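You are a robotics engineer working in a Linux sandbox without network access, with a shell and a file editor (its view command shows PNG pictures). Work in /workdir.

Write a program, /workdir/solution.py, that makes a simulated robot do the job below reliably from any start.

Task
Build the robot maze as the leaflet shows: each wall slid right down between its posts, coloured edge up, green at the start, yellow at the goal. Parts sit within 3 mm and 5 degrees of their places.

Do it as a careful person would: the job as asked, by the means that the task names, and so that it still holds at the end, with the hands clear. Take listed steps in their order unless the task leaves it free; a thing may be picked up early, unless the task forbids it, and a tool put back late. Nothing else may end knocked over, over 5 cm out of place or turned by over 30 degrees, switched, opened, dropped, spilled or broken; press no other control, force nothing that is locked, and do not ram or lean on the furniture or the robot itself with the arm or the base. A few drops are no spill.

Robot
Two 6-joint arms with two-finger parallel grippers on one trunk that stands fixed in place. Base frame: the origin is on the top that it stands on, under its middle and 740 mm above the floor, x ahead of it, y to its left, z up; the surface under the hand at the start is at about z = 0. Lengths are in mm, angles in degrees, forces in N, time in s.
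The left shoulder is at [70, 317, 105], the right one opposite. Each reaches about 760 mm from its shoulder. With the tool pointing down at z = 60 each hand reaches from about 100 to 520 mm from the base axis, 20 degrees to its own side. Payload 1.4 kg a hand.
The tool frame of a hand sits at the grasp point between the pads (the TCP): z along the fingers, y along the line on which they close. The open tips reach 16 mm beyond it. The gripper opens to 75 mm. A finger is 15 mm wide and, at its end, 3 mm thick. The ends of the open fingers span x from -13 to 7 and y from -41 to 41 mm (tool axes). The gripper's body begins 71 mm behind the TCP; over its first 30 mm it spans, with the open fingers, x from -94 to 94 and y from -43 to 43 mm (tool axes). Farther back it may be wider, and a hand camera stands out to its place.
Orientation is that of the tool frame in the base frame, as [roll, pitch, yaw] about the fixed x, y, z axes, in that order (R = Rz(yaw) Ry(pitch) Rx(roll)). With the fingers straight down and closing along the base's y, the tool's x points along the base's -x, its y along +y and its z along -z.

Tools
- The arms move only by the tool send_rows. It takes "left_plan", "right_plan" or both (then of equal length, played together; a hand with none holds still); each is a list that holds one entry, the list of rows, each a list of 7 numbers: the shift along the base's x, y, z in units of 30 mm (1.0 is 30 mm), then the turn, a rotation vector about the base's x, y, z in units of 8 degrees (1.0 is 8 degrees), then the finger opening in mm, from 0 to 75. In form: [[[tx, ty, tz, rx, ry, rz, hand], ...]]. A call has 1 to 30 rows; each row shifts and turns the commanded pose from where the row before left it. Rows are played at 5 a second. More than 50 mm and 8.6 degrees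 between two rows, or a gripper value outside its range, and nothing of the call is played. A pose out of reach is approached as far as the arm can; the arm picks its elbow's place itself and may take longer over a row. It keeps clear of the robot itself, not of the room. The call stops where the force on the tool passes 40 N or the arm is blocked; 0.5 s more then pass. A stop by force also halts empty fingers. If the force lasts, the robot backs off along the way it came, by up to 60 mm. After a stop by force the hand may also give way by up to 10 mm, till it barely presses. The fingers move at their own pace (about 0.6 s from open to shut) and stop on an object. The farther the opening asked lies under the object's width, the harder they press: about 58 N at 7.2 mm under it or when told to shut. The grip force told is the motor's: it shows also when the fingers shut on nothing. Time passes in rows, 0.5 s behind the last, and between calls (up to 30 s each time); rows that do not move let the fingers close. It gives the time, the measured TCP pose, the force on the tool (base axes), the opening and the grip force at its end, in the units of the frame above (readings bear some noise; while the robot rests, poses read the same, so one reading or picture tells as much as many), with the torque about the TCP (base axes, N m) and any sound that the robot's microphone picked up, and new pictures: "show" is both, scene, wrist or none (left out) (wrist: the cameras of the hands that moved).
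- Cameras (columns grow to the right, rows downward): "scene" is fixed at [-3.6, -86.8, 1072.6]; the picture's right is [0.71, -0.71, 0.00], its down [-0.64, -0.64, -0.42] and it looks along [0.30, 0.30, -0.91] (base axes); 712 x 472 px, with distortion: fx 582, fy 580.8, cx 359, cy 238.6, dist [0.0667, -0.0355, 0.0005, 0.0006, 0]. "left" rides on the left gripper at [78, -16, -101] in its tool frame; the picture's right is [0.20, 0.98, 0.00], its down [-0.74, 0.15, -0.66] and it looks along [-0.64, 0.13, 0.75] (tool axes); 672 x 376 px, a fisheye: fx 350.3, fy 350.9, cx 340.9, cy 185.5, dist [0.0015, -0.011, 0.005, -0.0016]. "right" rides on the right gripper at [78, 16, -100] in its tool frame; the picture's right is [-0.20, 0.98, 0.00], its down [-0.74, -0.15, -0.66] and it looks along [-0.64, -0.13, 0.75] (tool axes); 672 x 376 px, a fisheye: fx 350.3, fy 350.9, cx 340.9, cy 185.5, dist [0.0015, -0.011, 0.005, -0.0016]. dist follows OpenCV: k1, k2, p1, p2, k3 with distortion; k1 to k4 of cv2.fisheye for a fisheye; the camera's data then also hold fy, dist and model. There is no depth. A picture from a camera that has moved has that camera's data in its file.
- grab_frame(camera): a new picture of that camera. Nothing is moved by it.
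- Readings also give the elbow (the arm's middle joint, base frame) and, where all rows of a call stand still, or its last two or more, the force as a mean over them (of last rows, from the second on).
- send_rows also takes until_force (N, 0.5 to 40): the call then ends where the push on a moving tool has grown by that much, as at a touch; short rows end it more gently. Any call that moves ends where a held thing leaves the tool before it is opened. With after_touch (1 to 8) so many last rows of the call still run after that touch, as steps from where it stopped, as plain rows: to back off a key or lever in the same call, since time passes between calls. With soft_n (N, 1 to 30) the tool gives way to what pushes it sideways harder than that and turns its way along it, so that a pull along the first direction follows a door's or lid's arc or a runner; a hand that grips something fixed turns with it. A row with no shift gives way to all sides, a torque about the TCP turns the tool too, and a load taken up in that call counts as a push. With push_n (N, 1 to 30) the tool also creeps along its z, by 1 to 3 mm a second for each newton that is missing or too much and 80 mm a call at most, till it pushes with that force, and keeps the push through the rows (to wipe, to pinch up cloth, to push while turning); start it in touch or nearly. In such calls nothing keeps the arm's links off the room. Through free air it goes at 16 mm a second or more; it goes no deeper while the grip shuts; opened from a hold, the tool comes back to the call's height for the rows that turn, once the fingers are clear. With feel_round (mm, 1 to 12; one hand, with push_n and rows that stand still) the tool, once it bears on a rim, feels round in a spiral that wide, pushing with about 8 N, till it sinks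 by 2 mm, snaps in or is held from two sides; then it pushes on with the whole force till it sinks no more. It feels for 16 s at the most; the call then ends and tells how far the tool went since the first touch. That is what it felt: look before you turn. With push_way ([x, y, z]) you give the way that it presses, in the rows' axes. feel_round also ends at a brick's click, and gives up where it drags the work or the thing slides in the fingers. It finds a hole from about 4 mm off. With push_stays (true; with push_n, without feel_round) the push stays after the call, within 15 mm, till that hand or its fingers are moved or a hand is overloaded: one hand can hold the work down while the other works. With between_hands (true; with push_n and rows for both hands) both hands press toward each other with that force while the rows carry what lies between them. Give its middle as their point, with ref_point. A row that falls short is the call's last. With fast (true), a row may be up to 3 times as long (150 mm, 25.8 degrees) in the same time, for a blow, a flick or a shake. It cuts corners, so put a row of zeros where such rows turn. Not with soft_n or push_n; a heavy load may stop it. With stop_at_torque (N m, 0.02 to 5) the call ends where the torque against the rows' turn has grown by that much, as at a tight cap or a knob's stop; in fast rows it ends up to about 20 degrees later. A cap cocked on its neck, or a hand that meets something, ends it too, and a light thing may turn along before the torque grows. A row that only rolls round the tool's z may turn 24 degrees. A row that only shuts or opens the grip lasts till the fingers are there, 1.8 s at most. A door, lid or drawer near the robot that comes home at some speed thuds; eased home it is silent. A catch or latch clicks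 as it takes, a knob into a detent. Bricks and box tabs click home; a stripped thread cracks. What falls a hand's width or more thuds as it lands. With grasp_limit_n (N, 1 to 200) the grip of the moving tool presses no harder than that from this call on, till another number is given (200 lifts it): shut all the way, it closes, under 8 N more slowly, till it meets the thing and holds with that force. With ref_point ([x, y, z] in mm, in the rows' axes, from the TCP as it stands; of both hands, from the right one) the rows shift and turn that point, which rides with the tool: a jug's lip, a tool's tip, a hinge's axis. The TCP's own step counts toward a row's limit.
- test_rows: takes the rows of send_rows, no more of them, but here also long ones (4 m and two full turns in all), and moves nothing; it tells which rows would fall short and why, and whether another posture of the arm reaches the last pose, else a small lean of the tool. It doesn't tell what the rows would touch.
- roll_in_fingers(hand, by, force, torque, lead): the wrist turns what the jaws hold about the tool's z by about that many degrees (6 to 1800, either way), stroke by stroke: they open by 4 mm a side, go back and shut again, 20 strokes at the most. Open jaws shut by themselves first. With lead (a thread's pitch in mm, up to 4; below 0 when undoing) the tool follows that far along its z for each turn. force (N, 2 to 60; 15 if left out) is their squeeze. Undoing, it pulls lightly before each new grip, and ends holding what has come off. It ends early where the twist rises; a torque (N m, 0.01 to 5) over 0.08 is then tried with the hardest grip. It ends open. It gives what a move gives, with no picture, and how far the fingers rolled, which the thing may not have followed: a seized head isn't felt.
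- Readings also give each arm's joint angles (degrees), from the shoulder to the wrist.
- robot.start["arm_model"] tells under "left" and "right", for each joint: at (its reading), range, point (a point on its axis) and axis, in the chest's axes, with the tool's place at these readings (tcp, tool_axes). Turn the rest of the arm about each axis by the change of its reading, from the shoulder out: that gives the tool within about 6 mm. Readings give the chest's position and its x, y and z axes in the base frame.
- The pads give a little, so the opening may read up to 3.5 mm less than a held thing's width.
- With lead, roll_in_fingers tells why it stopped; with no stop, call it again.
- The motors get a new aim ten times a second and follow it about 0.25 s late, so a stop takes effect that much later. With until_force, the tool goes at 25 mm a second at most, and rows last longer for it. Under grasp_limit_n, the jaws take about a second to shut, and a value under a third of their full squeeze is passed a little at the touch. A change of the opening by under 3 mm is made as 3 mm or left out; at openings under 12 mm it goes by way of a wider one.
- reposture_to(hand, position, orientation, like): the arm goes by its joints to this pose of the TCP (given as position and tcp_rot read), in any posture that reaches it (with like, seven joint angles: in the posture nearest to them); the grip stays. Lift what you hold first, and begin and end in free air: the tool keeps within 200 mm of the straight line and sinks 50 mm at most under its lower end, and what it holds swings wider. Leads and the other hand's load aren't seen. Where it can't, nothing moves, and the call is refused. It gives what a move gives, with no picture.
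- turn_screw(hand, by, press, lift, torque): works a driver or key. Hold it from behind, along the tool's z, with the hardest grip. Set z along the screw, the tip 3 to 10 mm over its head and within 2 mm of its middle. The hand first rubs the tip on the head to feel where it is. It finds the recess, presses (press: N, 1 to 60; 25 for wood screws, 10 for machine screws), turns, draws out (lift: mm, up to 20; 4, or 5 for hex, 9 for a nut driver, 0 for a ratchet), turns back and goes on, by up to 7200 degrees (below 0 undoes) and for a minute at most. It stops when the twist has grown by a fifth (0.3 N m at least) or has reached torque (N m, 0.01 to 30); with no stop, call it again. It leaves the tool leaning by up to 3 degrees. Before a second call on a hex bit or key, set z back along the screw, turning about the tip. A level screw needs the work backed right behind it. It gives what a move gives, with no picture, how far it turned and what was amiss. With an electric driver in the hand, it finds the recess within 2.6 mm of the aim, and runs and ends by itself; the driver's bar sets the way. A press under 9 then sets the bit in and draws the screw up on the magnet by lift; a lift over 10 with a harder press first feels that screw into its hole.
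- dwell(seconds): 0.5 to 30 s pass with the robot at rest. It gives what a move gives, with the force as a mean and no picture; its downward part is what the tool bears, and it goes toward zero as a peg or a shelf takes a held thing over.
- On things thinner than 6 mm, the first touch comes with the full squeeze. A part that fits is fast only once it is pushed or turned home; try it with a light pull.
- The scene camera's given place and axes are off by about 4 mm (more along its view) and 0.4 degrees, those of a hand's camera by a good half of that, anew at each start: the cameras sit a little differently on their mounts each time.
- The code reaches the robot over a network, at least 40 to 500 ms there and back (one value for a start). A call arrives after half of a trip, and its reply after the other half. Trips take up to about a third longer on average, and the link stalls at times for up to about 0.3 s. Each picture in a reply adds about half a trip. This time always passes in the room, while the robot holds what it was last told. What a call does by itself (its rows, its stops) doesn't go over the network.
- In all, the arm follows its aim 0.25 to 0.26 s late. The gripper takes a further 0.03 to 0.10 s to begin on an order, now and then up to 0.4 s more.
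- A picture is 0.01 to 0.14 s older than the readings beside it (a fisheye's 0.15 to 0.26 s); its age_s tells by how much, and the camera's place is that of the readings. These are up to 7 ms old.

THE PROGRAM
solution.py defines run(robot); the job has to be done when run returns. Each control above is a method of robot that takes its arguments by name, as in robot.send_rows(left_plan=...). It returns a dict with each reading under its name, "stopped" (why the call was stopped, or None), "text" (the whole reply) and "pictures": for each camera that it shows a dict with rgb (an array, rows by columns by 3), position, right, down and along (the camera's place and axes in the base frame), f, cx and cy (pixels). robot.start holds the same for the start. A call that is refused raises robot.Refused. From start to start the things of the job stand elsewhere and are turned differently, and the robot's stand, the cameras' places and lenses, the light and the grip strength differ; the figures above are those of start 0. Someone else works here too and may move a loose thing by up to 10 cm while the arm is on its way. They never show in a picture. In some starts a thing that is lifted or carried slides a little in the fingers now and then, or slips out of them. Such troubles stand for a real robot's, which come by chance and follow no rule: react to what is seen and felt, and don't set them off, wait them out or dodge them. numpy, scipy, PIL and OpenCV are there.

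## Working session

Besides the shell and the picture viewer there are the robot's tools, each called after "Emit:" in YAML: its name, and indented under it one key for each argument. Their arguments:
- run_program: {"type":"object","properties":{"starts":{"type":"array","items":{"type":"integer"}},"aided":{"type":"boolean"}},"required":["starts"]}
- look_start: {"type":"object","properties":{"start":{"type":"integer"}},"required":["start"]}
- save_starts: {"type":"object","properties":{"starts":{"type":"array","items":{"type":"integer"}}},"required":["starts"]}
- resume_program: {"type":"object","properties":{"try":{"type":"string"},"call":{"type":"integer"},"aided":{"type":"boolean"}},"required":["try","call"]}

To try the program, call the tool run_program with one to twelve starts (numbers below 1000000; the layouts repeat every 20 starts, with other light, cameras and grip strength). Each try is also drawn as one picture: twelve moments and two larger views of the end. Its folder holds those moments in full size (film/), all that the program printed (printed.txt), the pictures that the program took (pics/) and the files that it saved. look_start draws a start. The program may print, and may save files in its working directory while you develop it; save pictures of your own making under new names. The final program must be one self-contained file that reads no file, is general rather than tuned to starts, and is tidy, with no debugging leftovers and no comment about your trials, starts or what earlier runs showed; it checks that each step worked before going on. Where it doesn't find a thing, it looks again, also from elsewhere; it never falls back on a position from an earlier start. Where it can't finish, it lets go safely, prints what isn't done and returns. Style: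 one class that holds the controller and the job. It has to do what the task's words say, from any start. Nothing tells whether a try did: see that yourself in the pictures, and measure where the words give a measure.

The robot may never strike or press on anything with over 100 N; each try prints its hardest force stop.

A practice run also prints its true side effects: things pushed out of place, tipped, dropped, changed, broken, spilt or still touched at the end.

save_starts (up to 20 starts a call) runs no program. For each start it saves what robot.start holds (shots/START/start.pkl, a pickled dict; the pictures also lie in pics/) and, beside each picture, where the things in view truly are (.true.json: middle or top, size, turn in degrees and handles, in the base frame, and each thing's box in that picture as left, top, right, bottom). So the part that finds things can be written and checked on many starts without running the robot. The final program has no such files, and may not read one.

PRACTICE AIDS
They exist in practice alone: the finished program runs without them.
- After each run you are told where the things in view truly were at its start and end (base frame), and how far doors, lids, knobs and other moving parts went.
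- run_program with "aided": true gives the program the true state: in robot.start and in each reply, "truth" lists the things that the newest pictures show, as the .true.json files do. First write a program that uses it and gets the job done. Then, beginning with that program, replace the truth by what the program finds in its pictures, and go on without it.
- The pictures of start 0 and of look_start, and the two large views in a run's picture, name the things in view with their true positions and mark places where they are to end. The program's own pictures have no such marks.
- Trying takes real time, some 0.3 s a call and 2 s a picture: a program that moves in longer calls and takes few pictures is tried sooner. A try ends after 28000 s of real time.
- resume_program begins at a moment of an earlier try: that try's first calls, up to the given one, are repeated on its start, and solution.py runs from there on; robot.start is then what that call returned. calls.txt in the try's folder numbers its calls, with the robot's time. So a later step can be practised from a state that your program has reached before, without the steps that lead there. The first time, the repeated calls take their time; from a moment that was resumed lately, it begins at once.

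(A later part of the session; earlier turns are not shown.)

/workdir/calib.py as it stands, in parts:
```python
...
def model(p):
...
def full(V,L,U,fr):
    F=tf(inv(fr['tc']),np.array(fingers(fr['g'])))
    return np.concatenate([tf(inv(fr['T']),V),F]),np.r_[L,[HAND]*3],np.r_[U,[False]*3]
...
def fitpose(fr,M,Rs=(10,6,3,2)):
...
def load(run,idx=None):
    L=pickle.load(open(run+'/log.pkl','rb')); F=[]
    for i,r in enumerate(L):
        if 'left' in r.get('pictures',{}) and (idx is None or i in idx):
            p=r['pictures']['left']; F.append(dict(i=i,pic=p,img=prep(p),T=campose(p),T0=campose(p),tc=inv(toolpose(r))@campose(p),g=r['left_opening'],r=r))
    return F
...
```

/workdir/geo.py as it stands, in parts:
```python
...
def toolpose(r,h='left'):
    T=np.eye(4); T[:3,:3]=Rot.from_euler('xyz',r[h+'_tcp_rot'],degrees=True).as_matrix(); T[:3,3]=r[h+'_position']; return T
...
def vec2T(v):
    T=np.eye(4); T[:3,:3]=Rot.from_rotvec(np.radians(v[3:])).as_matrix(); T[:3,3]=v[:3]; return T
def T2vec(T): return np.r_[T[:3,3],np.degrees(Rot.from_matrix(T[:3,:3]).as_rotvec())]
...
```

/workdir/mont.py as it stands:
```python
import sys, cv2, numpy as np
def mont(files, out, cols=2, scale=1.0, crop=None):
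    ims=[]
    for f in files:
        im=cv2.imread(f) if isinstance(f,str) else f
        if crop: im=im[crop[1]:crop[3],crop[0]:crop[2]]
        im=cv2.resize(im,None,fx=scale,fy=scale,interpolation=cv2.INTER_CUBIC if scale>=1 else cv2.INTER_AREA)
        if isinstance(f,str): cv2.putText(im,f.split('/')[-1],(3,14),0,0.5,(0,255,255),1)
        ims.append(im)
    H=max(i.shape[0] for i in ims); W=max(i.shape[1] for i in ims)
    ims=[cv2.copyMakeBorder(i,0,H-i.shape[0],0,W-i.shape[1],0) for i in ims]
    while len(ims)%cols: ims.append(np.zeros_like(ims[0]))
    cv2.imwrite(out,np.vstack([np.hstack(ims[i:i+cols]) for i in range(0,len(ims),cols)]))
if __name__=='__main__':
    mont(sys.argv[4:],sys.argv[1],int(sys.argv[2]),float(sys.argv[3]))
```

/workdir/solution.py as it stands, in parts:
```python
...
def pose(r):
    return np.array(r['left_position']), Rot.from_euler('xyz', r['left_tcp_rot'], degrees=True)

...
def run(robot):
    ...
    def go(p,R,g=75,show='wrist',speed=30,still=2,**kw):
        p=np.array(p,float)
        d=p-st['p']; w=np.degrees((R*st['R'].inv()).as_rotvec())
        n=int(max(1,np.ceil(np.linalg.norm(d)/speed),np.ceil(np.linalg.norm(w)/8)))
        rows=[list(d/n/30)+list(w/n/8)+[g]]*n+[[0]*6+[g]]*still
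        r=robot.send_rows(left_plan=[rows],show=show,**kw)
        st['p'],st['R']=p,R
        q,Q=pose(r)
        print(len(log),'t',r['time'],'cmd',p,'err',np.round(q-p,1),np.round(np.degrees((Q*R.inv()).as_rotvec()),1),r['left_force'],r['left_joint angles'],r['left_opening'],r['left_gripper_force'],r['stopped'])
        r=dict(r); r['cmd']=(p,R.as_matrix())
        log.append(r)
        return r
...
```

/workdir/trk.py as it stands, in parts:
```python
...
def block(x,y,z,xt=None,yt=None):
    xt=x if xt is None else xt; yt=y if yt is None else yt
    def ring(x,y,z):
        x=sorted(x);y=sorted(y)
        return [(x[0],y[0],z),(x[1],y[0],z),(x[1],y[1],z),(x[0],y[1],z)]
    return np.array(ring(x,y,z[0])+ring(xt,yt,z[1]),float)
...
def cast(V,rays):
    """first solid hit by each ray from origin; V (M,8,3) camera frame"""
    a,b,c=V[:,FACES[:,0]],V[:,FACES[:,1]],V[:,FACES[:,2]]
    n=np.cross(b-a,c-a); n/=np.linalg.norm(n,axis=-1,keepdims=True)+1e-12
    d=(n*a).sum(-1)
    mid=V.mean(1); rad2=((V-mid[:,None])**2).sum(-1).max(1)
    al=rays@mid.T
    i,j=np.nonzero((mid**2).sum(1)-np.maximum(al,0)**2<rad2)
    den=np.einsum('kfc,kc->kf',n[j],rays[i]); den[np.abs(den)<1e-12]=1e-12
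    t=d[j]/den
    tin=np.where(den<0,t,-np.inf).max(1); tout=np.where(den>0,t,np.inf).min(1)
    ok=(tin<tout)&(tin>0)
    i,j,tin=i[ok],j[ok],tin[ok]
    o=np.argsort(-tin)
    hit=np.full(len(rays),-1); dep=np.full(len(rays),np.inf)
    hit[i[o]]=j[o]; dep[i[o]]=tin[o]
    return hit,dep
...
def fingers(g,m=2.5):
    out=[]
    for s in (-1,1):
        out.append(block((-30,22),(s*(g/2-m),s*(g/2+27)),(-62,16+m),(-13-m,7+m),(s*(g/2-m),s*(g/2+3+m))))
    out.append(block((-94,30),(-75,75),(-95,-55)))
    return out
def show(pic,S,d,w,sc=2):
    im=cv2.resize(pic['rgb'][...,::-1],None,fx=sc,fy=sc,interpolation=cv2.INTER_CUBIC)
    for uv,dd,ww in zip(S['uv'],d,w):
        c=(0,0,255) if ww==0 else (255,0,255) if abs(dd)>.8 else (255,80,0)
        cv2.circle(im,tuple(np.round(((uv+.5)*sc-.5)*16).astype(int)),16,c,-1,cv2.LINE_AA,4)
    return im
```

View /workdir/tmp/a.png

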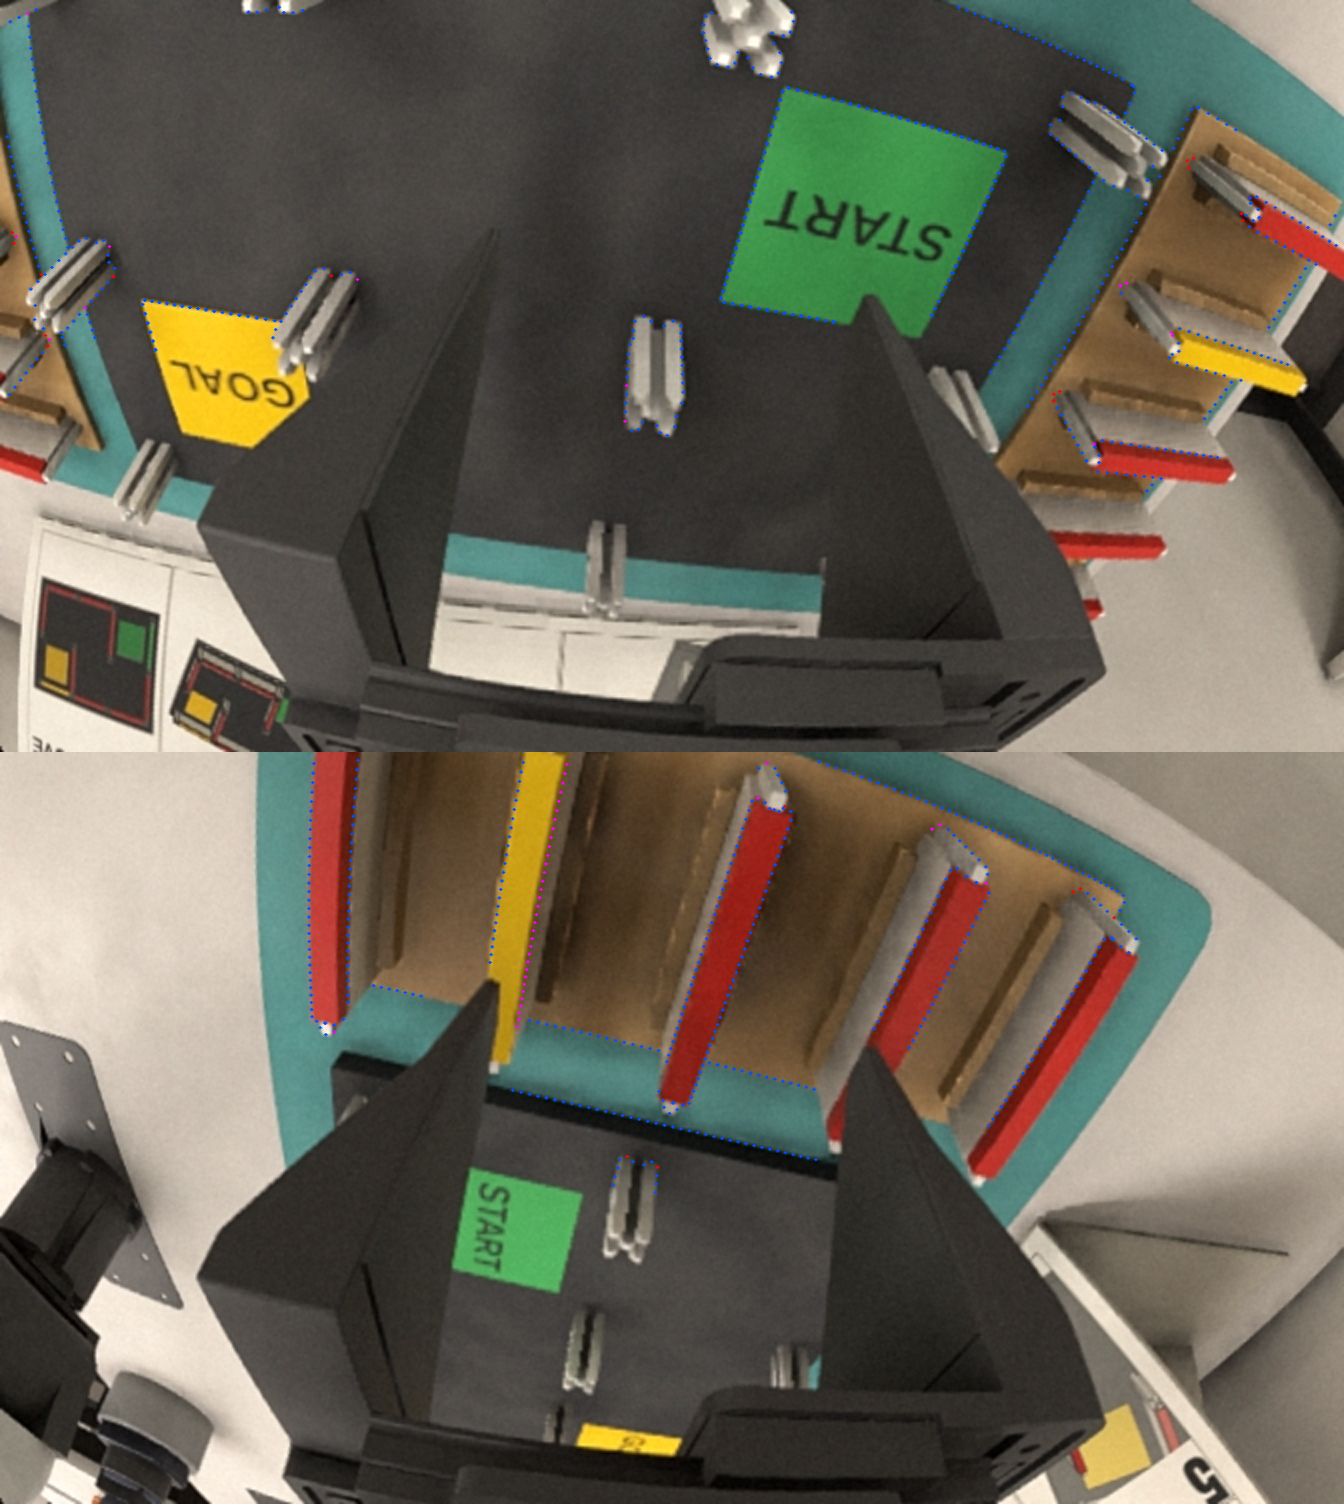

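```bash
cd /workdir; cat > kin.py <<'EOF'
from calib import *
import os
AM=pickle.load(open('shots/1/start.pkl','rb'))['arm_model']['left']
idx=[0,1,3,4,5,6]
AT=np.array(AM['at'])[idx];PT=np.array(AM['point'])[idx]+[0,0,105];AX=np.array(AM['axis'])[idx];AX/=np.linalg.norm(AX,axis=1,keepdims=True)
T0=np.eye(4);T0[:3,:3]=Rot.from_matrix(np.array(AM['tool_axes']).T).as_matrix();T0[:3,3]=np.array(AM['tcp'])+[0,0,105]
def fk(q):
    T=np.eye(4);P=[];A=[]
    for i in range(6):
        P.append(tf(T,PT[i]));A.append(T[:3,:3]@AX[i])
        D=np.eye(4);D[:3,:3]=Rot.from_rotvec(AX[i]*np.radians(q[i]-AT[i])).as_matrix();D[:3,3]=PT[i]-D[:3,:3]@PT[i]
        T=T@D
    T=T@T0;P=np.array(P);A=np.array(A)
    return T,np.r_[np.cross(A,T[:3,3]-P).T*np.pi/180,A.T],P,A
if __name__=='__main__':
    if not os.path.exists('fr.pkl'):
        M=model(pickle.load(open('par.pkl','rb')));out=[]
        for run in ('runs/003_start1','runs/004_start1'):
            L=pickle.load(open(run+'/log.pkl','rb'))
            for fr in load(run):
                if fr['i']==0 or (run[7]=='4' and fr['i'] in (74,78)): continue
                fitpose(fr,M,(14,8,3,2)); i=fr['i']
                out.append(dict(i=i,T=fr['T'],T0=fr['T0'],tc=fr['tc'],tool=toolpose(fr['r']),q=np.array(fr['r']['left_joint angles'])[idx],qp=np.array(L[i-1]['left_joint angles'])[idx],f=np.r_[fr['r']['left_force'],fr['r']['left_torque']]))
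        pickle.dump(out,open('fr.pkl','wb'))
    F=pickle.load(open('fr.pkl','rb'))
    tc=vec2T(np.mean([T2vec(f['tc']) for f in F],0)); print(T2vec(tc),np.std([T2vec(f['tc']) for f in F],0))
    A=[];b=[]
    for f in F:
        T,J,P,Ax=fk(f['q']);Tr=f['T0']@inv(tc);Tt=f['T']@inv(tc)
        dev=np.r_[Tt[:3,3]-Tr[:3,3],T2vec(Tt@inv(Tr))[3:]]
        R=Tr[:3,:3];Z=np.zeros((3,3));C=np.block([[R,Z],[Z,R]])
        sag=(J*J[2]/5)[:,1:4]
        A.append(np.c_[J,C,np.eye(6)[:,:3],sag]);b.append(dev); f['fkerr']=T[:3,3]-Tr[:3,3]
    A=np.array(A);b=np.array(b);w=np.array([1,1,1,3,3,3])
    for name,n in (('joints',6),('+cam',12),('+base',15),('+sag',18)):
        a=(A[:,:,:n]*w[:,None]).reshape(-1,n);x=np.linalg.solve(a.T@a+.05*np.eye(n),a.T@(b*w).ravel());res=b-A[:,:,:n]@x
        print(name,x,res.std(0))
    for f,r,d in zip(F,res,b):
        J=fk(f['q'])[1]
        print(f['i'],f['q']-f['qp'],'res',r,'jres',np.linalg.solve(J,r),f['fkerr'])
EOF
export MALLOC_TRIM_THRESHOLD_=1000000000 MALLOC_MMAP_THRESHOLD_=1000000000 OMP_NUM_THREADS=1 OPENBLAS_NUM_THREADS=1; time python3 kin.py
```

```text
[  77.97  -15.74 -101.13  -34.3   -28.02   74.75] [0.34 0.32 0.14 0.04 0.04 0.03]
joints [ 0.74  0.62 -0.65  0.94  1.85  1.59] [1.1  1.79 0.62 0.38 0.16 0.13]
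+cam [ 0.68  0.78  0.75 -0.57  1.61  0.76 -1.13 -0.04 -6.74 -0.28 -0.09 -0.79] [0.74 1.56 0.8  0.35 0.16 0.13]
+base [ 0.44 -0.11  1.13  0.1   1.62  0.84 -0.83 -0.04 -6.82 -0.23 -0.23 -0.47  5.22 -0.95 -2.07] [0.34 0.68 0.51 0.32 0.17 0.13]
+sag [ 0.47 -1.53  1.21  0.53  1.68  0.76 -0.53 -0.25 -2.99 -0.18 -0.02 -0.58  6.4  -0.9  -0.6  -1.05  0.14 -1.29] [0.26 0.64 0.28 0.28 0.19 0.13]
1 [ 55.3 -18.8  20.9  -1.2  -0.9  54.7] res [-0.32  0.93 -0.19 -0.18 -0.09  0.09] jres [-0.32 -0.11  0.15 -0.1  -0.19 -0.22] [ 0.1  -0.22 -0.26]
2 [10.1  6.   3.4 -9.7 -0.2 10.2] res [-0.56  0.71  0.75  0.03 -0.02  0.12] jres [-0.12 -0.16  0.01  0.13  0.04 -0.  ] [ 0.09 -0.37  0.18]
3 [-7.9  1.2  7.7 -9.1  0.2 -7.7] res [-0.24 -1.04  0.66 -0.12  0.   -0.15] jres [ 0.14 -0.09 -0.05  0.15 -0.12 -0.01] [ 0.04 -0.02  0.3 ]
4 [-0.6 -6.8 10.7 -2.9  0.  -0.5] res [-0.2  -1.03 -0.11 -0.14  0.15 -0.12] jres [ 0.15  0.09 -0.04  0.11 -0.13  0.03] [ 0.37 -0.22  0.23]
5 [ 0.  -0.3 -0.2  1.2  0.   0. ] res [ 0.18 -0.64 -0.56 -0.14  0.02 -0.14] jres [ 0.08  0.09  0.04 -0.1  -0.13 -0.06] [ 0.01 -0.13 -0.13]
6 [-0.4 -2.4 -3.7  4.7  0.1 89.3] res [-0.04  0.97  0.14  0.16 -0.18  0.1 ] jres [-0.12 -0.19  0.13 -0.14  0.14 -0.02] [-0.24 -0.17  0.03]
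7 [ 0.3  0.   3.7 -3.8  0.1  0.5] res [-0.15  0.97  0.56  0.12 -0.11  0.14] jres [-0.14 -0.18  0.03  0.02  0.11 -0.  ] [-0.27 -0.42  0.34]
8 [ -12.3   11.6  -16.7    5.2    0.3 -102. ] res [ 0.33 -0.73  0.09 -0.25 -0.2  -0.13] jres [ 0.   -0.1   0.06 -0.08 -0.3  -0.12] [-0.38 -0.21  0.08]
9 [-19.2   3.2  -0.4  -2.1   0.3 -19.2] res [ 0.25 -0.97 -1.06 -0.63 -0.23 -0.09] jres [-0.15  0.11  0.06  0.02 -0.64 -0.25] [ 0.23 -0.43  0.1 ]
10 [  6.5  -5.4   6.9  -1.6  -0.2 -81.2] res [ 0.16  0.18 -0.31 -0.52 -0.31  0.21] jres [-0.32  0.06 -0.1   0.03 -0.6  -0.12] [ 0.34 -0.54  0.45]
11 [ 8.4 -4.8  5.2 -0.4 -0.2  7.6] res [ 0.25  0.24 -0.28 -0.37 -0.23  0.15] jres [-0.27  0.03 -0.03 -0.07 -0.43 -0.12] [-0.04 -0.77 -0.16]
12 [34.7 -4.1 -1.4  4.9 -0.6 34.6] res [ 0.56 -0.09  0.51  0.15 -0.07  0.18] jres [ 0.08  0.11 -0.2   0.06  0.16  0.26] [-0.03 -0.47 -0.19]
13 [ 33.9  26.6 -33.9   7.1  -0.3  33.9] res [ 0.66 -0.47  0.15  0.64 -0.61  0.17] jres [ 0.34  0.26 -0.32  0.1   0.88  0.5 ] [ 0.68 -0.71  0.08]
14 [-8.6  1.4 -1.2  1.   0.7 81.1] res [-0.92 -0.33 -0.4   0.67 -0.61 -0.24] jres [ 0.51 -0.17  0.23 -0.13  0.9   0.28] [ 0.34 -0.38  0.14]
15 [ -2.3 -12.9  17.8  -4.8   0.   77.5] res [ 0.34  0.05  0.1   0.9  -0.75 -0.34] jres [ 0.51  0.02 -0.23  0.13  1.17  0.19] [-0.39 -0.4   0.34]
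2 [ 1.3 10.2 -2.6  4.3  1.1  1.4] res [-0.23  1.73 -0.02 -0.19 -0.28  0.21] jres [-0.47 -0.24  0.2  -0.23 -0.16 -0.3 ] [ 0.09 -0.14 -0.31]
3 [-0.1  0.8  5.7 -6.9  0.   0. ] res [ 0.32  0.63  0.06 -0.17 -0.07  0.11] jres [-0.22  0.04 -0.08 -0.   -0.15 -0.15] [0.54 0.12 0.09]
4 [ 0.5 11.2 -8.   6.8  0.6  0.6] res [-0.01  0.53  0.08 -0.19  0.03  0.13] jres [-0.2   0.05 -0.07  0.07 -0.15 -0.13] [ 0.65 -0.29 -0.16]
5 [  8.6 -37.1  32.  -28.7  -0.8   8.2] res [0.13 0.84 0.01 0.09 0.05 0.14] jres [-0.15  0.07 -0.06  0.05  0.08 -0.03] [-0.15  0.12  0.22]
6 [-0.1 -0.4 -0.3  1.   0.   0. ] res [-0.12  0.44 -0.4   0.1   0.08  0.13] jres [-0.04  0.06  0.04 -0.01  0.11  0.07] [-0.05  0.13 -0.  ]
8 [-0.1  0.  -0.1  0.   0.   0. ] res [ 0.1  -0.59 -0.24  0.1   0.05 -0.09] jres [ 0.22  0.09 -0.02 -0.01  0.13  0.11] [ 0.11 -0.18  0.01]
10 [-0.2  0.   0.   0.  -0.1 -0.3] res [-0.18 -0.43 -0.13  0.1   0.05 -0.1 ] jres [0.19 0.02 0.01 0.02 0.12 0.06] [-0.34 -0.35 -0.1 ]
12 [-0.2 -0.1 -0.1  0.   0.  -0.2] res [ 0.12 -0.42 -0.23  0.1   0.02 -0.09] jres [ 0.18  0.06  0.01 -0.04  0.12  0.07] [ 0.22 -0.21  0.33]
14 [0.1 0.  0.  0.  0.  0. ] res [0.01 0.48 0.04 0.11 0.05 0.08] jres [-0.04  0.05 -0.05  0.05  0.12  0.01] [-0.04 -0.17  0.44]
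16 [0.3 0.  0.  0.  0.  0.3] res [ 0.16  0.79 -0.15  0.1   0.05  0.13] jres [-0.13  0.09 -0.03  0.01  0.09 -0.02] [-0.02 -0.09  0.09]
18 [ 0.2  0.  -0.1  0.   0.   0.2] res [ 0.12  0.63 -0.06  0.1   0.03  0.14] jres [-0.09  0.05 -0.03  0.01  0.11  0.02] [ 0.25 -0.01  0.45]
20 [0.1 0.  0.  0.  0.  0.1] res [ 0.04  0.37 -0.09  0.1   0.03  0.14] jres [-0.02  0.04 -0.02  0.01  0.12  0.09] [ 0.02 -0.27  0.23]
22 [0.4 0.  0.  0.  0.1 0.4] res [ 0.08  0.53 -0.06  0.08  0.03  0.12] jres [-0.08  0.04 -0.02  0.01  0.09  0.02] [-0.09 -0.36  0.07]
24 [-0.2  0.   0.   0.   0.  -0.1] res [ 0.05 -0.47 -0.1   0.1   0.03 -0.07] jres [ 0.19  0.06 -0.02  0.    0.12  0.09] [ 0.35 -0.53  0.29]
26 [-0.1  0.   0.   0.   0.  -0.1] res [-0.13 -0.59  0.06  0.11  0.   -0.1 ] jres [ 0.23 -0.01 -0.01  0.03  0.13  0.11] [-0.   -0.31  0.24]
28 [ 0.   0.4 -0.2 -0.1  0.   0. ] res [-0.13 -0.69  0.23  0.12  0.01 -0.11] jres [ 0.26 -0.01 -0.05  0.07  0.15  0.13] [-0.03 -0.37  0.15]
30 [ 0.   0.3 -0.1  0.   0.  -0.1] res [-0.06 -0.66  0.03  0.11 -0.   -0.09] jres [ 0.25  0.   -0.01  0.01  0.14  0.12] [ 0.4  -0.17  0.2 ]
32 [ 0.   0.3 -0.2  0.   0.  -0.1] res [-0.37 -0.57  0.13  0.11 -0.   -0.1 ] jres [ 0.23 -0.07  0.02  0.05  0.14  0.11] [-0.26 -0.19  0.06]
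34 [0.1 0.  0.  0.  0.  0.1] res [-0.28 -0.59 -0.02  0.12  0.01 -0.1 ] jres [ 0.24 -0.04  0.03  0.02  0.14  0.1 ] [-0.31 -0.4  -0.2 ]
36 [-0.1 -0.2  0.   0.1  0.  -0.1] res [ 0.02 -0.51  0.01  0.1   0.   -0.09] jres [ 0.2   0.02 -0.02  0.01  0.13  0.09] [0.   0.07 0.25]
38 [ 0.  -0.2  0.   0.   0.   0. ] res [ 0.19 -0.22 -0.06  0.1  -0.03 -0.05] jres [ 0.13  0.03 -0.01 -0.04  0.12  0.05] [ 0.   -0.16  0.23]
40 [ 0.1 -0.5  0.2  0.1  0.   0. ] res [ 0.06  0.19 -0.09  0.1  -0.03  0.01] jres [ 0.03 -0.01  0.03 -0.04  0.11  0.02] [-0.11 -0.15  0.11]
42 [ 0.  -0.3  0.3  0.   0.   0. ] res [ 0.14  0.11  0.16  0.12 -0.   -0.  ] jres [ 0.06  0.03 -0.06  0.03  0.13  0.03] [ 0.2  -0.27  0.26]
44 [0. 0. 0. 0. 0. 0.] res [ 0.14  0.13  0.32  0.12 -0.01  0.  ] jres [ 0.06  0.03 -0.1   0.07  0.13  0.03] [ 0.34 -0.27  0.52]
46 [ 0.   0.  -0.1  0.   0.   0. ] res [ 0.05  0.14  0.34  0.12 -0.01  0.01] jres [ 0.06  0.   -0.08  0.07  0.13  0.04] [ 0.27 -0.26  0.55]
48 [-0.1  0.  -0.1  0.5  0.   0. ] res [-0.04 -0.09 -0.04  0.11  0.01 -0.06] jres [ 0.11  0.01 -0.    0.01  0.12  0.03] [-0.08 -0.16  0.24]
50 [ 0.   0.  -0.2  0.2  0.   0. ] res [ 0.03 -0.33 -0.07  0.11 -0.01 -0.04] jres [ 0.16  0.01  0.01 -0.02  0.13  0.1 ] [-0.24 -0.4   0.02]
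52 [ 0.   0.  -0.3  0.4  0.   0. ] res [ 0.02  0.18  0.03  0.11 -0.01 -0.01] jres [ 0.04  0.   -0.01  0.    0.11  0.01] [0.09 0.04 0.33]
54 [0.  0.  0.  0.  0.  0.1] res [-0.09 -0.11  0.11  0.11 -0.   -0.04] jres [ 0.11 -0.01 -0.02  0.04  0.13  0.05] [-0.12 -0.23  0.31]
56 [ 0.   0.1  0.  -0.2  0.  -0.1] res [-0.03 -0.24  0.18  0.09 -0.02 -0.07] jres [ 0.13 -0.02 -0.03  0.03  0.1   0.04] [-0.04 -0.36  0.27]
58 [ 0.   0.   0.4 -0.4  0.  -0.1] res [ 0.07 -0.2   0.07  0.11 -0.01 -0.07] jres [ 0.13  0.02 -0.03  0.01  0.12  0.04] [ 0.14 -0.36 -0.02]
60 [ 0.   0.   0.2 -0.2  0.   0. ] res [-0.01 -0.49 -0.07  0.1  -0.02 -0.08] jres [ 0.2  -0.    0.02 -0.02  0.13  0.09] [ 0.11 -0.28 -0.09]
62 [ 0.   0.   0.3 -0.3  0.   0. ] res [ 0.02 -0.36  0.04  0.1  -0.03 -0.06] jres [ 0.17 -0.01 -0.   -0.01  0.13  0.09] [-0.29 -0.15 -0.09]
64 [0. 0. 0. 0. 0. 0.] res [ 0.07 -0.14 -0.02  0.1  -0.02 -0.01] jres [ 0.11  0.01 -0.   -0.02  0.12  0.07] [-0.07 -0.36  0.09]
73 [-25.3  13.7 -16.9   3.8   3.8  19. ] res [-0.09 -0.52  0.19 -0.4  -0.26 -0.22] jres [-0.18 -0.16  0.13 -0.1  -0.54 -0.3 ] [-0.14  0.33  0.15]
75 [-0.1  0.1  5.7 -6.1  0.  -0.1] res [ 0.39 -0.96 -0.26 -0.54 -0.41 -0.13] jres [-0.17 -0.05  0.13 -0.1  -0.72 -0.2 ] [-0.6  -0.8  -0.46]
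76 [ 0.1  1.4  6.3 -7.6  0.2  0.3] res [ 0.09 -0.12 -0.01 -0.6  -0.5   0.06] jres [-0.36 -0.03  0.06 -0.08 -0.82 -0.19] [-0.32 -0.17  0.34]
77 [-0.1  0.   0.1  0.  -0.1  0. ] res [ 0.36 -0.8  -0.08 -0.55 -0.46 -0.06] jres [-0.22 -0.06  0.11 -0.1  -0.75 -0.16] [-0.53 -0.85  0.  ]
79 [ 21.4 -12.8  13.5   2.4   2.   21.7] res [-0.28  0.86  0.06 -0.32 -0.13  0.22] jres [-0.39 -0.04  0.04 -0.06 -0.36 -0.15] [-0.12 -0.27  0.06]
80 [ 0.1 -0.1  4.3 -3.7  0.   0.1] res [-0.45  0.73  0.22 -0.26 -0.08  0.21] jres [-0.33 -0.06  0.02  0.02 -0.28 -0.11] [-0.46 -0.25  0.21]
81 [  9.6 -13.5   8.1  -3.9 -12.7 -78.7] res [-0.07  1.3  -0.16 -0.03  0.02  0.25] jres [-0.34  0.04  0.   -0.02 -0.05 -0.08] [-0.22 -0.35 -0.27]
82 [-0.1 -0.2  4.6 -4.1 -0.2 -0.6] res [-0.18  0.7  -0.09 -0.05  0.06  0.16] jres [-0.21  0.05 -0.02  0.04 -0.05 -0.04] [ 0.23 -0.42  0.44]
real	0m25.292s
user	0m19.627s
sys	0m4.420s
```

```bash
cd /workdir; df -h . | tail -1; python3 -c "
from mont import *
mont([f'shots/{i}/pics/000_left.png' for i in range(20)],'tmp/a.png',4,0.5)"
```

```text
/dev/vda        252G  1.5G   80G   2% /
```

View /workdir/tmp/a.png

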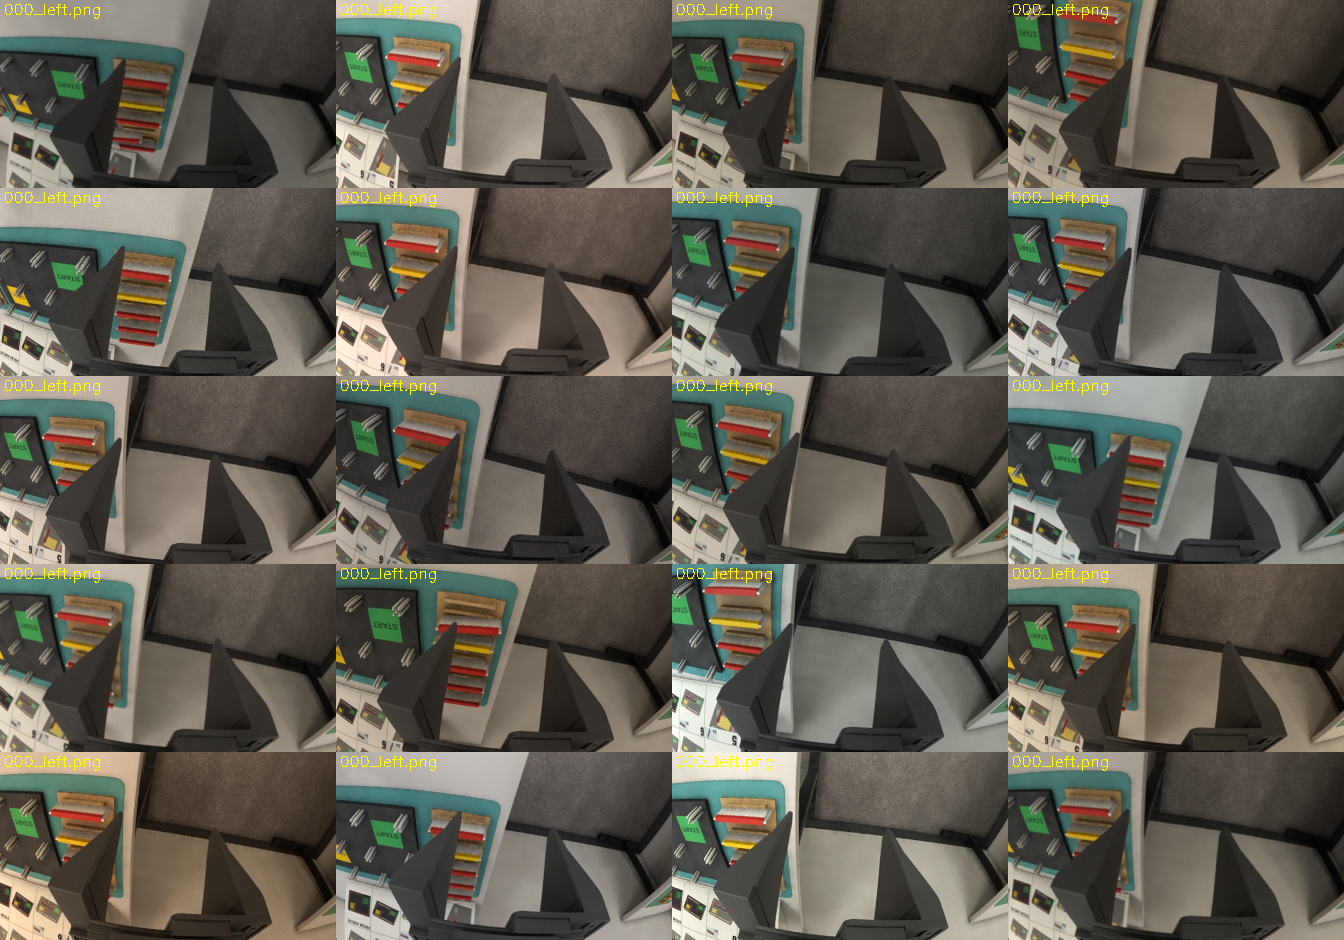

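```bash
cd /workdir; cat > main.py <<'EOF'
"""Builds the robot maze: takes each wall by its faces and slides it down between its posts.

Poses are 4 x 4 matrices, lengths in mm, angles in degrees. The world frame is the base frame
as the scene camera gives it; the hand camera measures the hand against the board in that frame.
"""
from collections import namedtuple
from types import SimpleNamespace

import cv2
import numpy as np
from numpy.linalg import inv, norm
from scipy.spatial.transform import Rotation

DARK, LIGHT, TEAL, RED, GREEN, YELLOW, OTHER, HAND = range(8)
TINT = np.array([(.27, .27, .28), (.72, .71, .69), (.30, .58, .57), (.72, .16, .15),
                 (.24, .66, .34), (.95, .78, .12), (.5, .5, .5), (.2, .2, .2)])
NAME = {RED: "red", GREEN: "green", YELLOW: "yellow"}

# The kit. The board's frame lies on the middle of its top, with x up the leaflet's plan and y to its left.
PITCH, BOARD_TOP, RACK_TOP, POST_HEIGHT = 90.0, 12.0, 7.0, 32.0
WALL_HEIGHT = 32.0
START_TILE, GOAL_TILE = np.array([-45.0, 90.0, 0.0]), np.array([45.0, -90.0, 0.0])
# The leaflet's walls in the order of its steps: step, colour, middle and heading on the board.
LEAFLET = [(2, YELLOW, 90, -90, 90), (2, RED, 90, 0, 90), (2, RED, 90, 90, 90),
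           (3, RED, 45, 135, 0), (3, GREEN, -45, 135, 0),
           (4, RED, -45, 45, 0), (4, RED, 45, -45, 0),
           (5, RED, -45, -135, 0),
           (6, RED, -90, 0, 90), (6, RED, -90, -90, 90)]

EDGES = np.array([(0, 1), (1, 2), (2, 3), (3, 0), (4, 5), (5, 6), (6, 7), (7, 4), (0, 4), (1, 5), (2, 6), (3, 7)])
FACES = np.array([(0, 2, 1), (4, 5, 6), (0, 1, 5), (1, 2, 6), (2, 3, 7), (3, 0, 4)])
JOINTS = [0, 1, 3, 4, 5, 6]
DOWN = np.diag([-1.0, 1.0, -1.0, 1.0])

Body = namedtuple("Body", "corners colours")


def frame(x=0.0, y=0.0, z=0.0, rx=0.0, ry=0.0, rz=0.0):
    """The pose with this shift and this rotation vector."""
    pose = np.eye(4)
    pose[:3, :3] = cv2.Rodrigues(np.radians([float(rx), float(ry), float(rz)]))[0]
    pose[:3, 3] = x, y, z
    return pose


def offset(a, b):
    """Shift and rotation vector that take pose b to pose a, in the axes that both are given in."""
    turn = Rotation.from_matrix(a[:3, :3] @ b[:3, :3].T).as_rotvec(degrees=True)
    return np.r_[a[:3, 3] - b[:3, 3], turn]


def nudged(pose, step):
    """The pose after such a shift and turn."""
    out = frame(*(pose[:3, 3] + step[:3]), *step[3:])
    out[:3, :3] = out[:3, :3] @ pose[:3, :3]
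    return out


def carry(pose, points):
    return points @ pose[:3, :3].T + pose[:3, 3]


def heading(axis):
    return np.degrees(np.arctan2(axis[1], axis[0]))


def block(x, y, z, top_x=None, top_y=None):
    """The corners of a box, or of a frustum where its top is given."""
    def ring(xs, ys, height):
        (x0, x1), (y0, y1) = sorted(xs), sorted(ys)
        return [(x0, y0, height), (x1, y0, height), (x1, y1, height), (x0, y1, height)]
    return np.array(ring(x, y, z[0]) + ring(top_x or x, top_y or y, z[1]), float)


def body(parts):
    return Body(np.array([p[0] for p in parts]).reshape(-1, 8, 3), np.array([p[1] for p in parts], int))


def placed(pose, thing):
    return Body(carry(pose, thing.corners), thing.colours)


def joined(things):
    things = [body([])] + list(things)
    return Body(np.concatenate([t.corners for t in things]), np.concatenate([t.colours for t in things]))


def wall_body(colour):
    """A wall about its middle: x along it, z toward the coloured edge."""
    parts = [(block((-38.3, 38.3), (-3.9, 3.9), (9.6, 16)), colour),
             (block((-38.3, 38.3), (-3.9, 3.9), (-16, 9.6)), LIGHT)]
    parts += [(block((38.3 * s, 42 * s), (-1.55, 1.55), (-16, 16)), LIGHT) for s in (-1, 1)]
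    return body(parts)


def post_places():
    return np.array([(i * PITCH, j * PITCH, 0) for i in (-1, 0, 1) for j in (-1.5, -.5, .5, 1.5)])


def board_body():
    parts = [(block((-120, 120), (-172, 172), (-12, -9)), TEAL),
             (block((-104.8, 104.8), (-149.8, 149.8), (-9, 0)), DARK),
             (block((-30.1, 30.1), (-30.1, 30.1), (0, .1)) + START_TILE, GREEN),
             (block((-30.1, 30.1), (-30.1, 30.1), (0, .1)) + GOAL_TILE, YELLOW)]
    for post in post_places():
        parts.append((block((-2.5, 2.5), (-2.5, 2.5), (0, 31)) + post, LIGHT))
        for a in (-1, 1):
            for b in (-1, 1):
                x, y = (2 * a, 6.1 * a), (2 * b, 6.1 * b)
                parts.append((block(x, y, (0, 30)) + post, LIGHT))
                parts.append((block(x, y, (30, 32.2), (3.5 * a, 5.3 * a), (3.5 * b, 5.3 * b)) + post, LIGHT))
    return body(parts)


def hand_body(opening):
    """What of the gripper may hide things from its camera, in the tool frame, with a margin."""
    inner = max(opening / 2 - 2.5, 0)
    parts = [(block((-30, 22), (s * inner, s * (opening / 2 + 27)), (-62, 18.5),
                    (-15.5, 9.5), (s * inner, s * (opening / 2 + 5.5))), HAND) for s in (-1, 1)]
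    return body(parts + [(block((-94, 30), (-75, 75), (-95, -55)), HAND)])


def project(picture, points):
    """Pixels of points in the camera's frame."""
    x, y, z = points[..., 0], points[..., 1], points[..., 2]
    k = picture["dist"]
    if picture["model"] == "fisheye":
        r = np.hypot(x, y) + 1e-12
        t = np.arctan2(r, z)
        s = t * (1 + t**2 * (k[0] + t**2 * (k[1] + t**2 * (k[2] + t**2 * k[3])))) / r
        u, v = x * s, y * s
    else:
        x, y = x / z, y / z
        r2 = x * x + y * y
        s = 1 + r2 * (k[0] + r2 * (k[1] + r2 * k[4]))
        u = x * s + 2 * k[2] * x * y + k[3] * (r2 + 2 * x * x)
        v = y * s + k[2] * (r2 + 2 * y * y) + 2 * k[3] * x * y
    return np.stack([picture["f"] * u + picture["cx"], picture["fy"] * v + picture["cy"]], -1)


def rays(picture, pixels):
    """Unit rays of pixels in the camera's frame."""
    x, y = (pixels[..., 0] - picture["cx"]) / picture["f"], (pixels[..., 1] - picture["cy"]) / picture["fy"]
    k = picture["dist"]
    if picture["model"] == "fisheye":
        t = d = np.hypot(x, y) + 1e-12
        for _ in range(3):
            t = d / (1 + t**2 * (k[0] + t**2 * (k[1] + t**2 * (k[2] + t**2 * k[3]))))
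        return np.stack([x * np.sin(t) / d, y * np.sin(t) / d, np.cos(t)], -1)
    a, b = x, y
    for _ in range(5):
        r2 = a * a + b * b
        s = 1 + r2 * (k[0] + r2 * (k[1] + r2 * k[4]))
        a, b = ((x - 2 * k[2] * a * b - k[3] * (r2 + 2 * a * a)) / s,
                (y - k[2] * (r2 + 2 * b * b) - 2 * k[3] * a * b) / s)
    out = np.stack([a, b, np.ones_like(a)], -1)
    return out / norm(out, axis=-1, keepdims=True)


def cast(corners, directions):
    """For each ray from the origin the first solid that it meets (-1: none) and how far off."""
    a, b, c = (corners[:, FACES[:, i]] for i in range(3))
    normal = np.cross(b - a, c - a)
    level = (normal * a).sum(-1)
    middle = corners.mean(1)
    reach = (middle**2).sum(1) - ((corners - middle[:, None])**2).sum(-1).max(1)
    least = np.where(reach > 0, np.sqrt(np.abs(reach)), -np.inf).astype(np.float32)
    i, j = np.nonzero(directions.astype(np.float32) @ middle.T.astype(np.float32) > least)
    slope = np.einsum("kfc,kc->kf", normal[j], directions[i]) + 1e-15
    t = level[j] / slope
    enter, leave = np.where(slope < 0, t, -np.inf).max(1), np.where(slope > 0, t, np.inf).min(1)
    keep = np.nonzero((enter < leave) & (enter > 0))[0]
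    keep = keep[np.argsort(-enter[keep])]
    solid, depth = np.full(len(directions), -1), np.full(len(directions), np.inf)
    solid[i[keep]], depth[i[keep]] = j[keep], enter[keep]
    return solid, depth


class Unfinished(Exception):
    """A step that could not be done."""


class MazeBuilder:
    TRAVEL = 105.0
    GRIP_RISE = 10.0
    LEAD_IN = np.array([1.2, 1.3, 1.9, -1.9, 1.2, 1.5])

    def __init__(self, robot):
        self.robot = robot
        self.reply = robot.start
        model = robot.start["arm_model"]["left"]
        chest = np.eye(4)
        chest[:3, :3], chest[:3, 3] = np.array(robot.start["chest axes"]).T, robot.start["chest position"]
        self.home_joints = np.array(model["at"])[JOINTS]
        self.limits = np.array(model["range"])[JOINTS] + [2.5, -2.5]
        self.pivots = carry(chest, np.array(model["point"])[JOINTS])
        axes = np.array(model["axis"])[JOINTS] @ chest[:3, :3].T
        self.axes = axes / norm(axes, axis=1, keepdims=True)
        tool = frame(*model["tcp"])
        tool[:3, :3] = Rotation.from_matrix(np.array(model["tool_axes"]).T).as_matrix()
        self.home_tool = chest @ tool
        self.aim = self.read_tool()
        self.mount = inv(self.aim) @ self.camera_pose(robot.start["pictures"]["left"])
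        self.grip = 75.0
        self.lag = np.zeros(6)
        self.sightings = []
        self.weights = None
        self.board = None
        self.board_shape = board_body()
        self.loose = []
        self.built = {}
        self.held = None
        self.pad_side = 0.0

    # ------------------------------------------------------------------ the arm

    def read_tool(self):
        pose = frame(*self.reply["left_position"])
        pose[:3, :3] = Rotation.from_euler("xyz", self.reply["left_tcp_rot"], degrees=True).as_matrix()
        return pose

    def forward(self, joints):
        """The tool's pose at these joint angles, and how it moves with each of them."""
        pose, pivots, axes = np.eye(4), [], []
        for pivot, axis, angle in zip(self.pivots, self.axes, joints - self.home_joints):
            pivots.append(carry(pose, pivot))
            axes.append(pose[:3, :3] @ axis)
            turn = frame(0, 0, 0, *(axis * angle))
            turn[:3, 3] = pivot - turn[:3, :3] @ pivot
            pose = pose @ turn
        pose, axes = pose @ self.home_tool, np.array(axes)
        return pose, np.r_[np.radians(np.cross(axes, pose[:3, 3] - np.array(pivots))).T, axes.T]

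    def inverse(self, pose):
        """Joint angles within their limits that come nearest to the pose."""
        wrist = carry(pose, np.array([-45.0, 0, -130])) - self.pivots[0]
        swing = heading(wrist) * self.axes[0][2]
        roll = heading(-pose[:3, 0]) - heading(wrist)
        joints = np.clip([swing, 15, 100, 65, 90, (roll + 180) % 360 - 180], *self.limits.T)
        scale = np.array([1, 1, 1, 2, 2, 2])
        for _ in range(30):
            now, jacobian = self.forward(joints)
            error, jacobian = offset(pose, now) * scale, jacobian * scale[:, None]
            free = np.ones(6, bool)
            for _ in range(2):
                part = jacobian * free
                step = np.linalg.solve(part.T @ part + .01 * np.eye(6), part.T @ error)
                free &= ~((joints <= self.limits[:, 0]) & (step < 0) | (joints >= self.limits[:, 1]) & (step > 0))
            joints = np.clip(joints + step / max(1, np.abs(step).max() / 20), *self.limits.T)
            if np.abs(step).max() < 2e-3:
                break
        return joints

    def error_terms(self, joints):
        """How joint offsets, the camera's mount, the world's place and sag each put the hand off its reading."""
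        pose, jacobian = self.forward(joints)
        mount = np.kron(np.eye(2), pose[:3, :3]) * [2, 2, 3, .4, .4, .4]
        world = np.eye(6) * [10, 10, 3, .3, .3, .6]
        world[:3, 3:] = np.radians(np.cross(world[3:, 3:], pose[:3, 3] - self.board[:3, 3])).T
        sag = (jacobian * jacobian[2] / 5)[:, 1:4]
        return np.c_[2 * jacobian, mount, world, sag], pose[:3, 3]

    @staticmethod
    def kernel(a, b):
        near = np.exp(-.5 * (norm(a[1] - b[1]) / 150)**2)
        return a[0] @ b[0].T + near * np.diag([1, 1, 1, .6, .6, .3])**2

    def learn(self, read, true):
        """Adds a sighting to the Gaussian process that tells the hand's true pose from its reading."""
        terms = self.error_terms(self.inverse(read))
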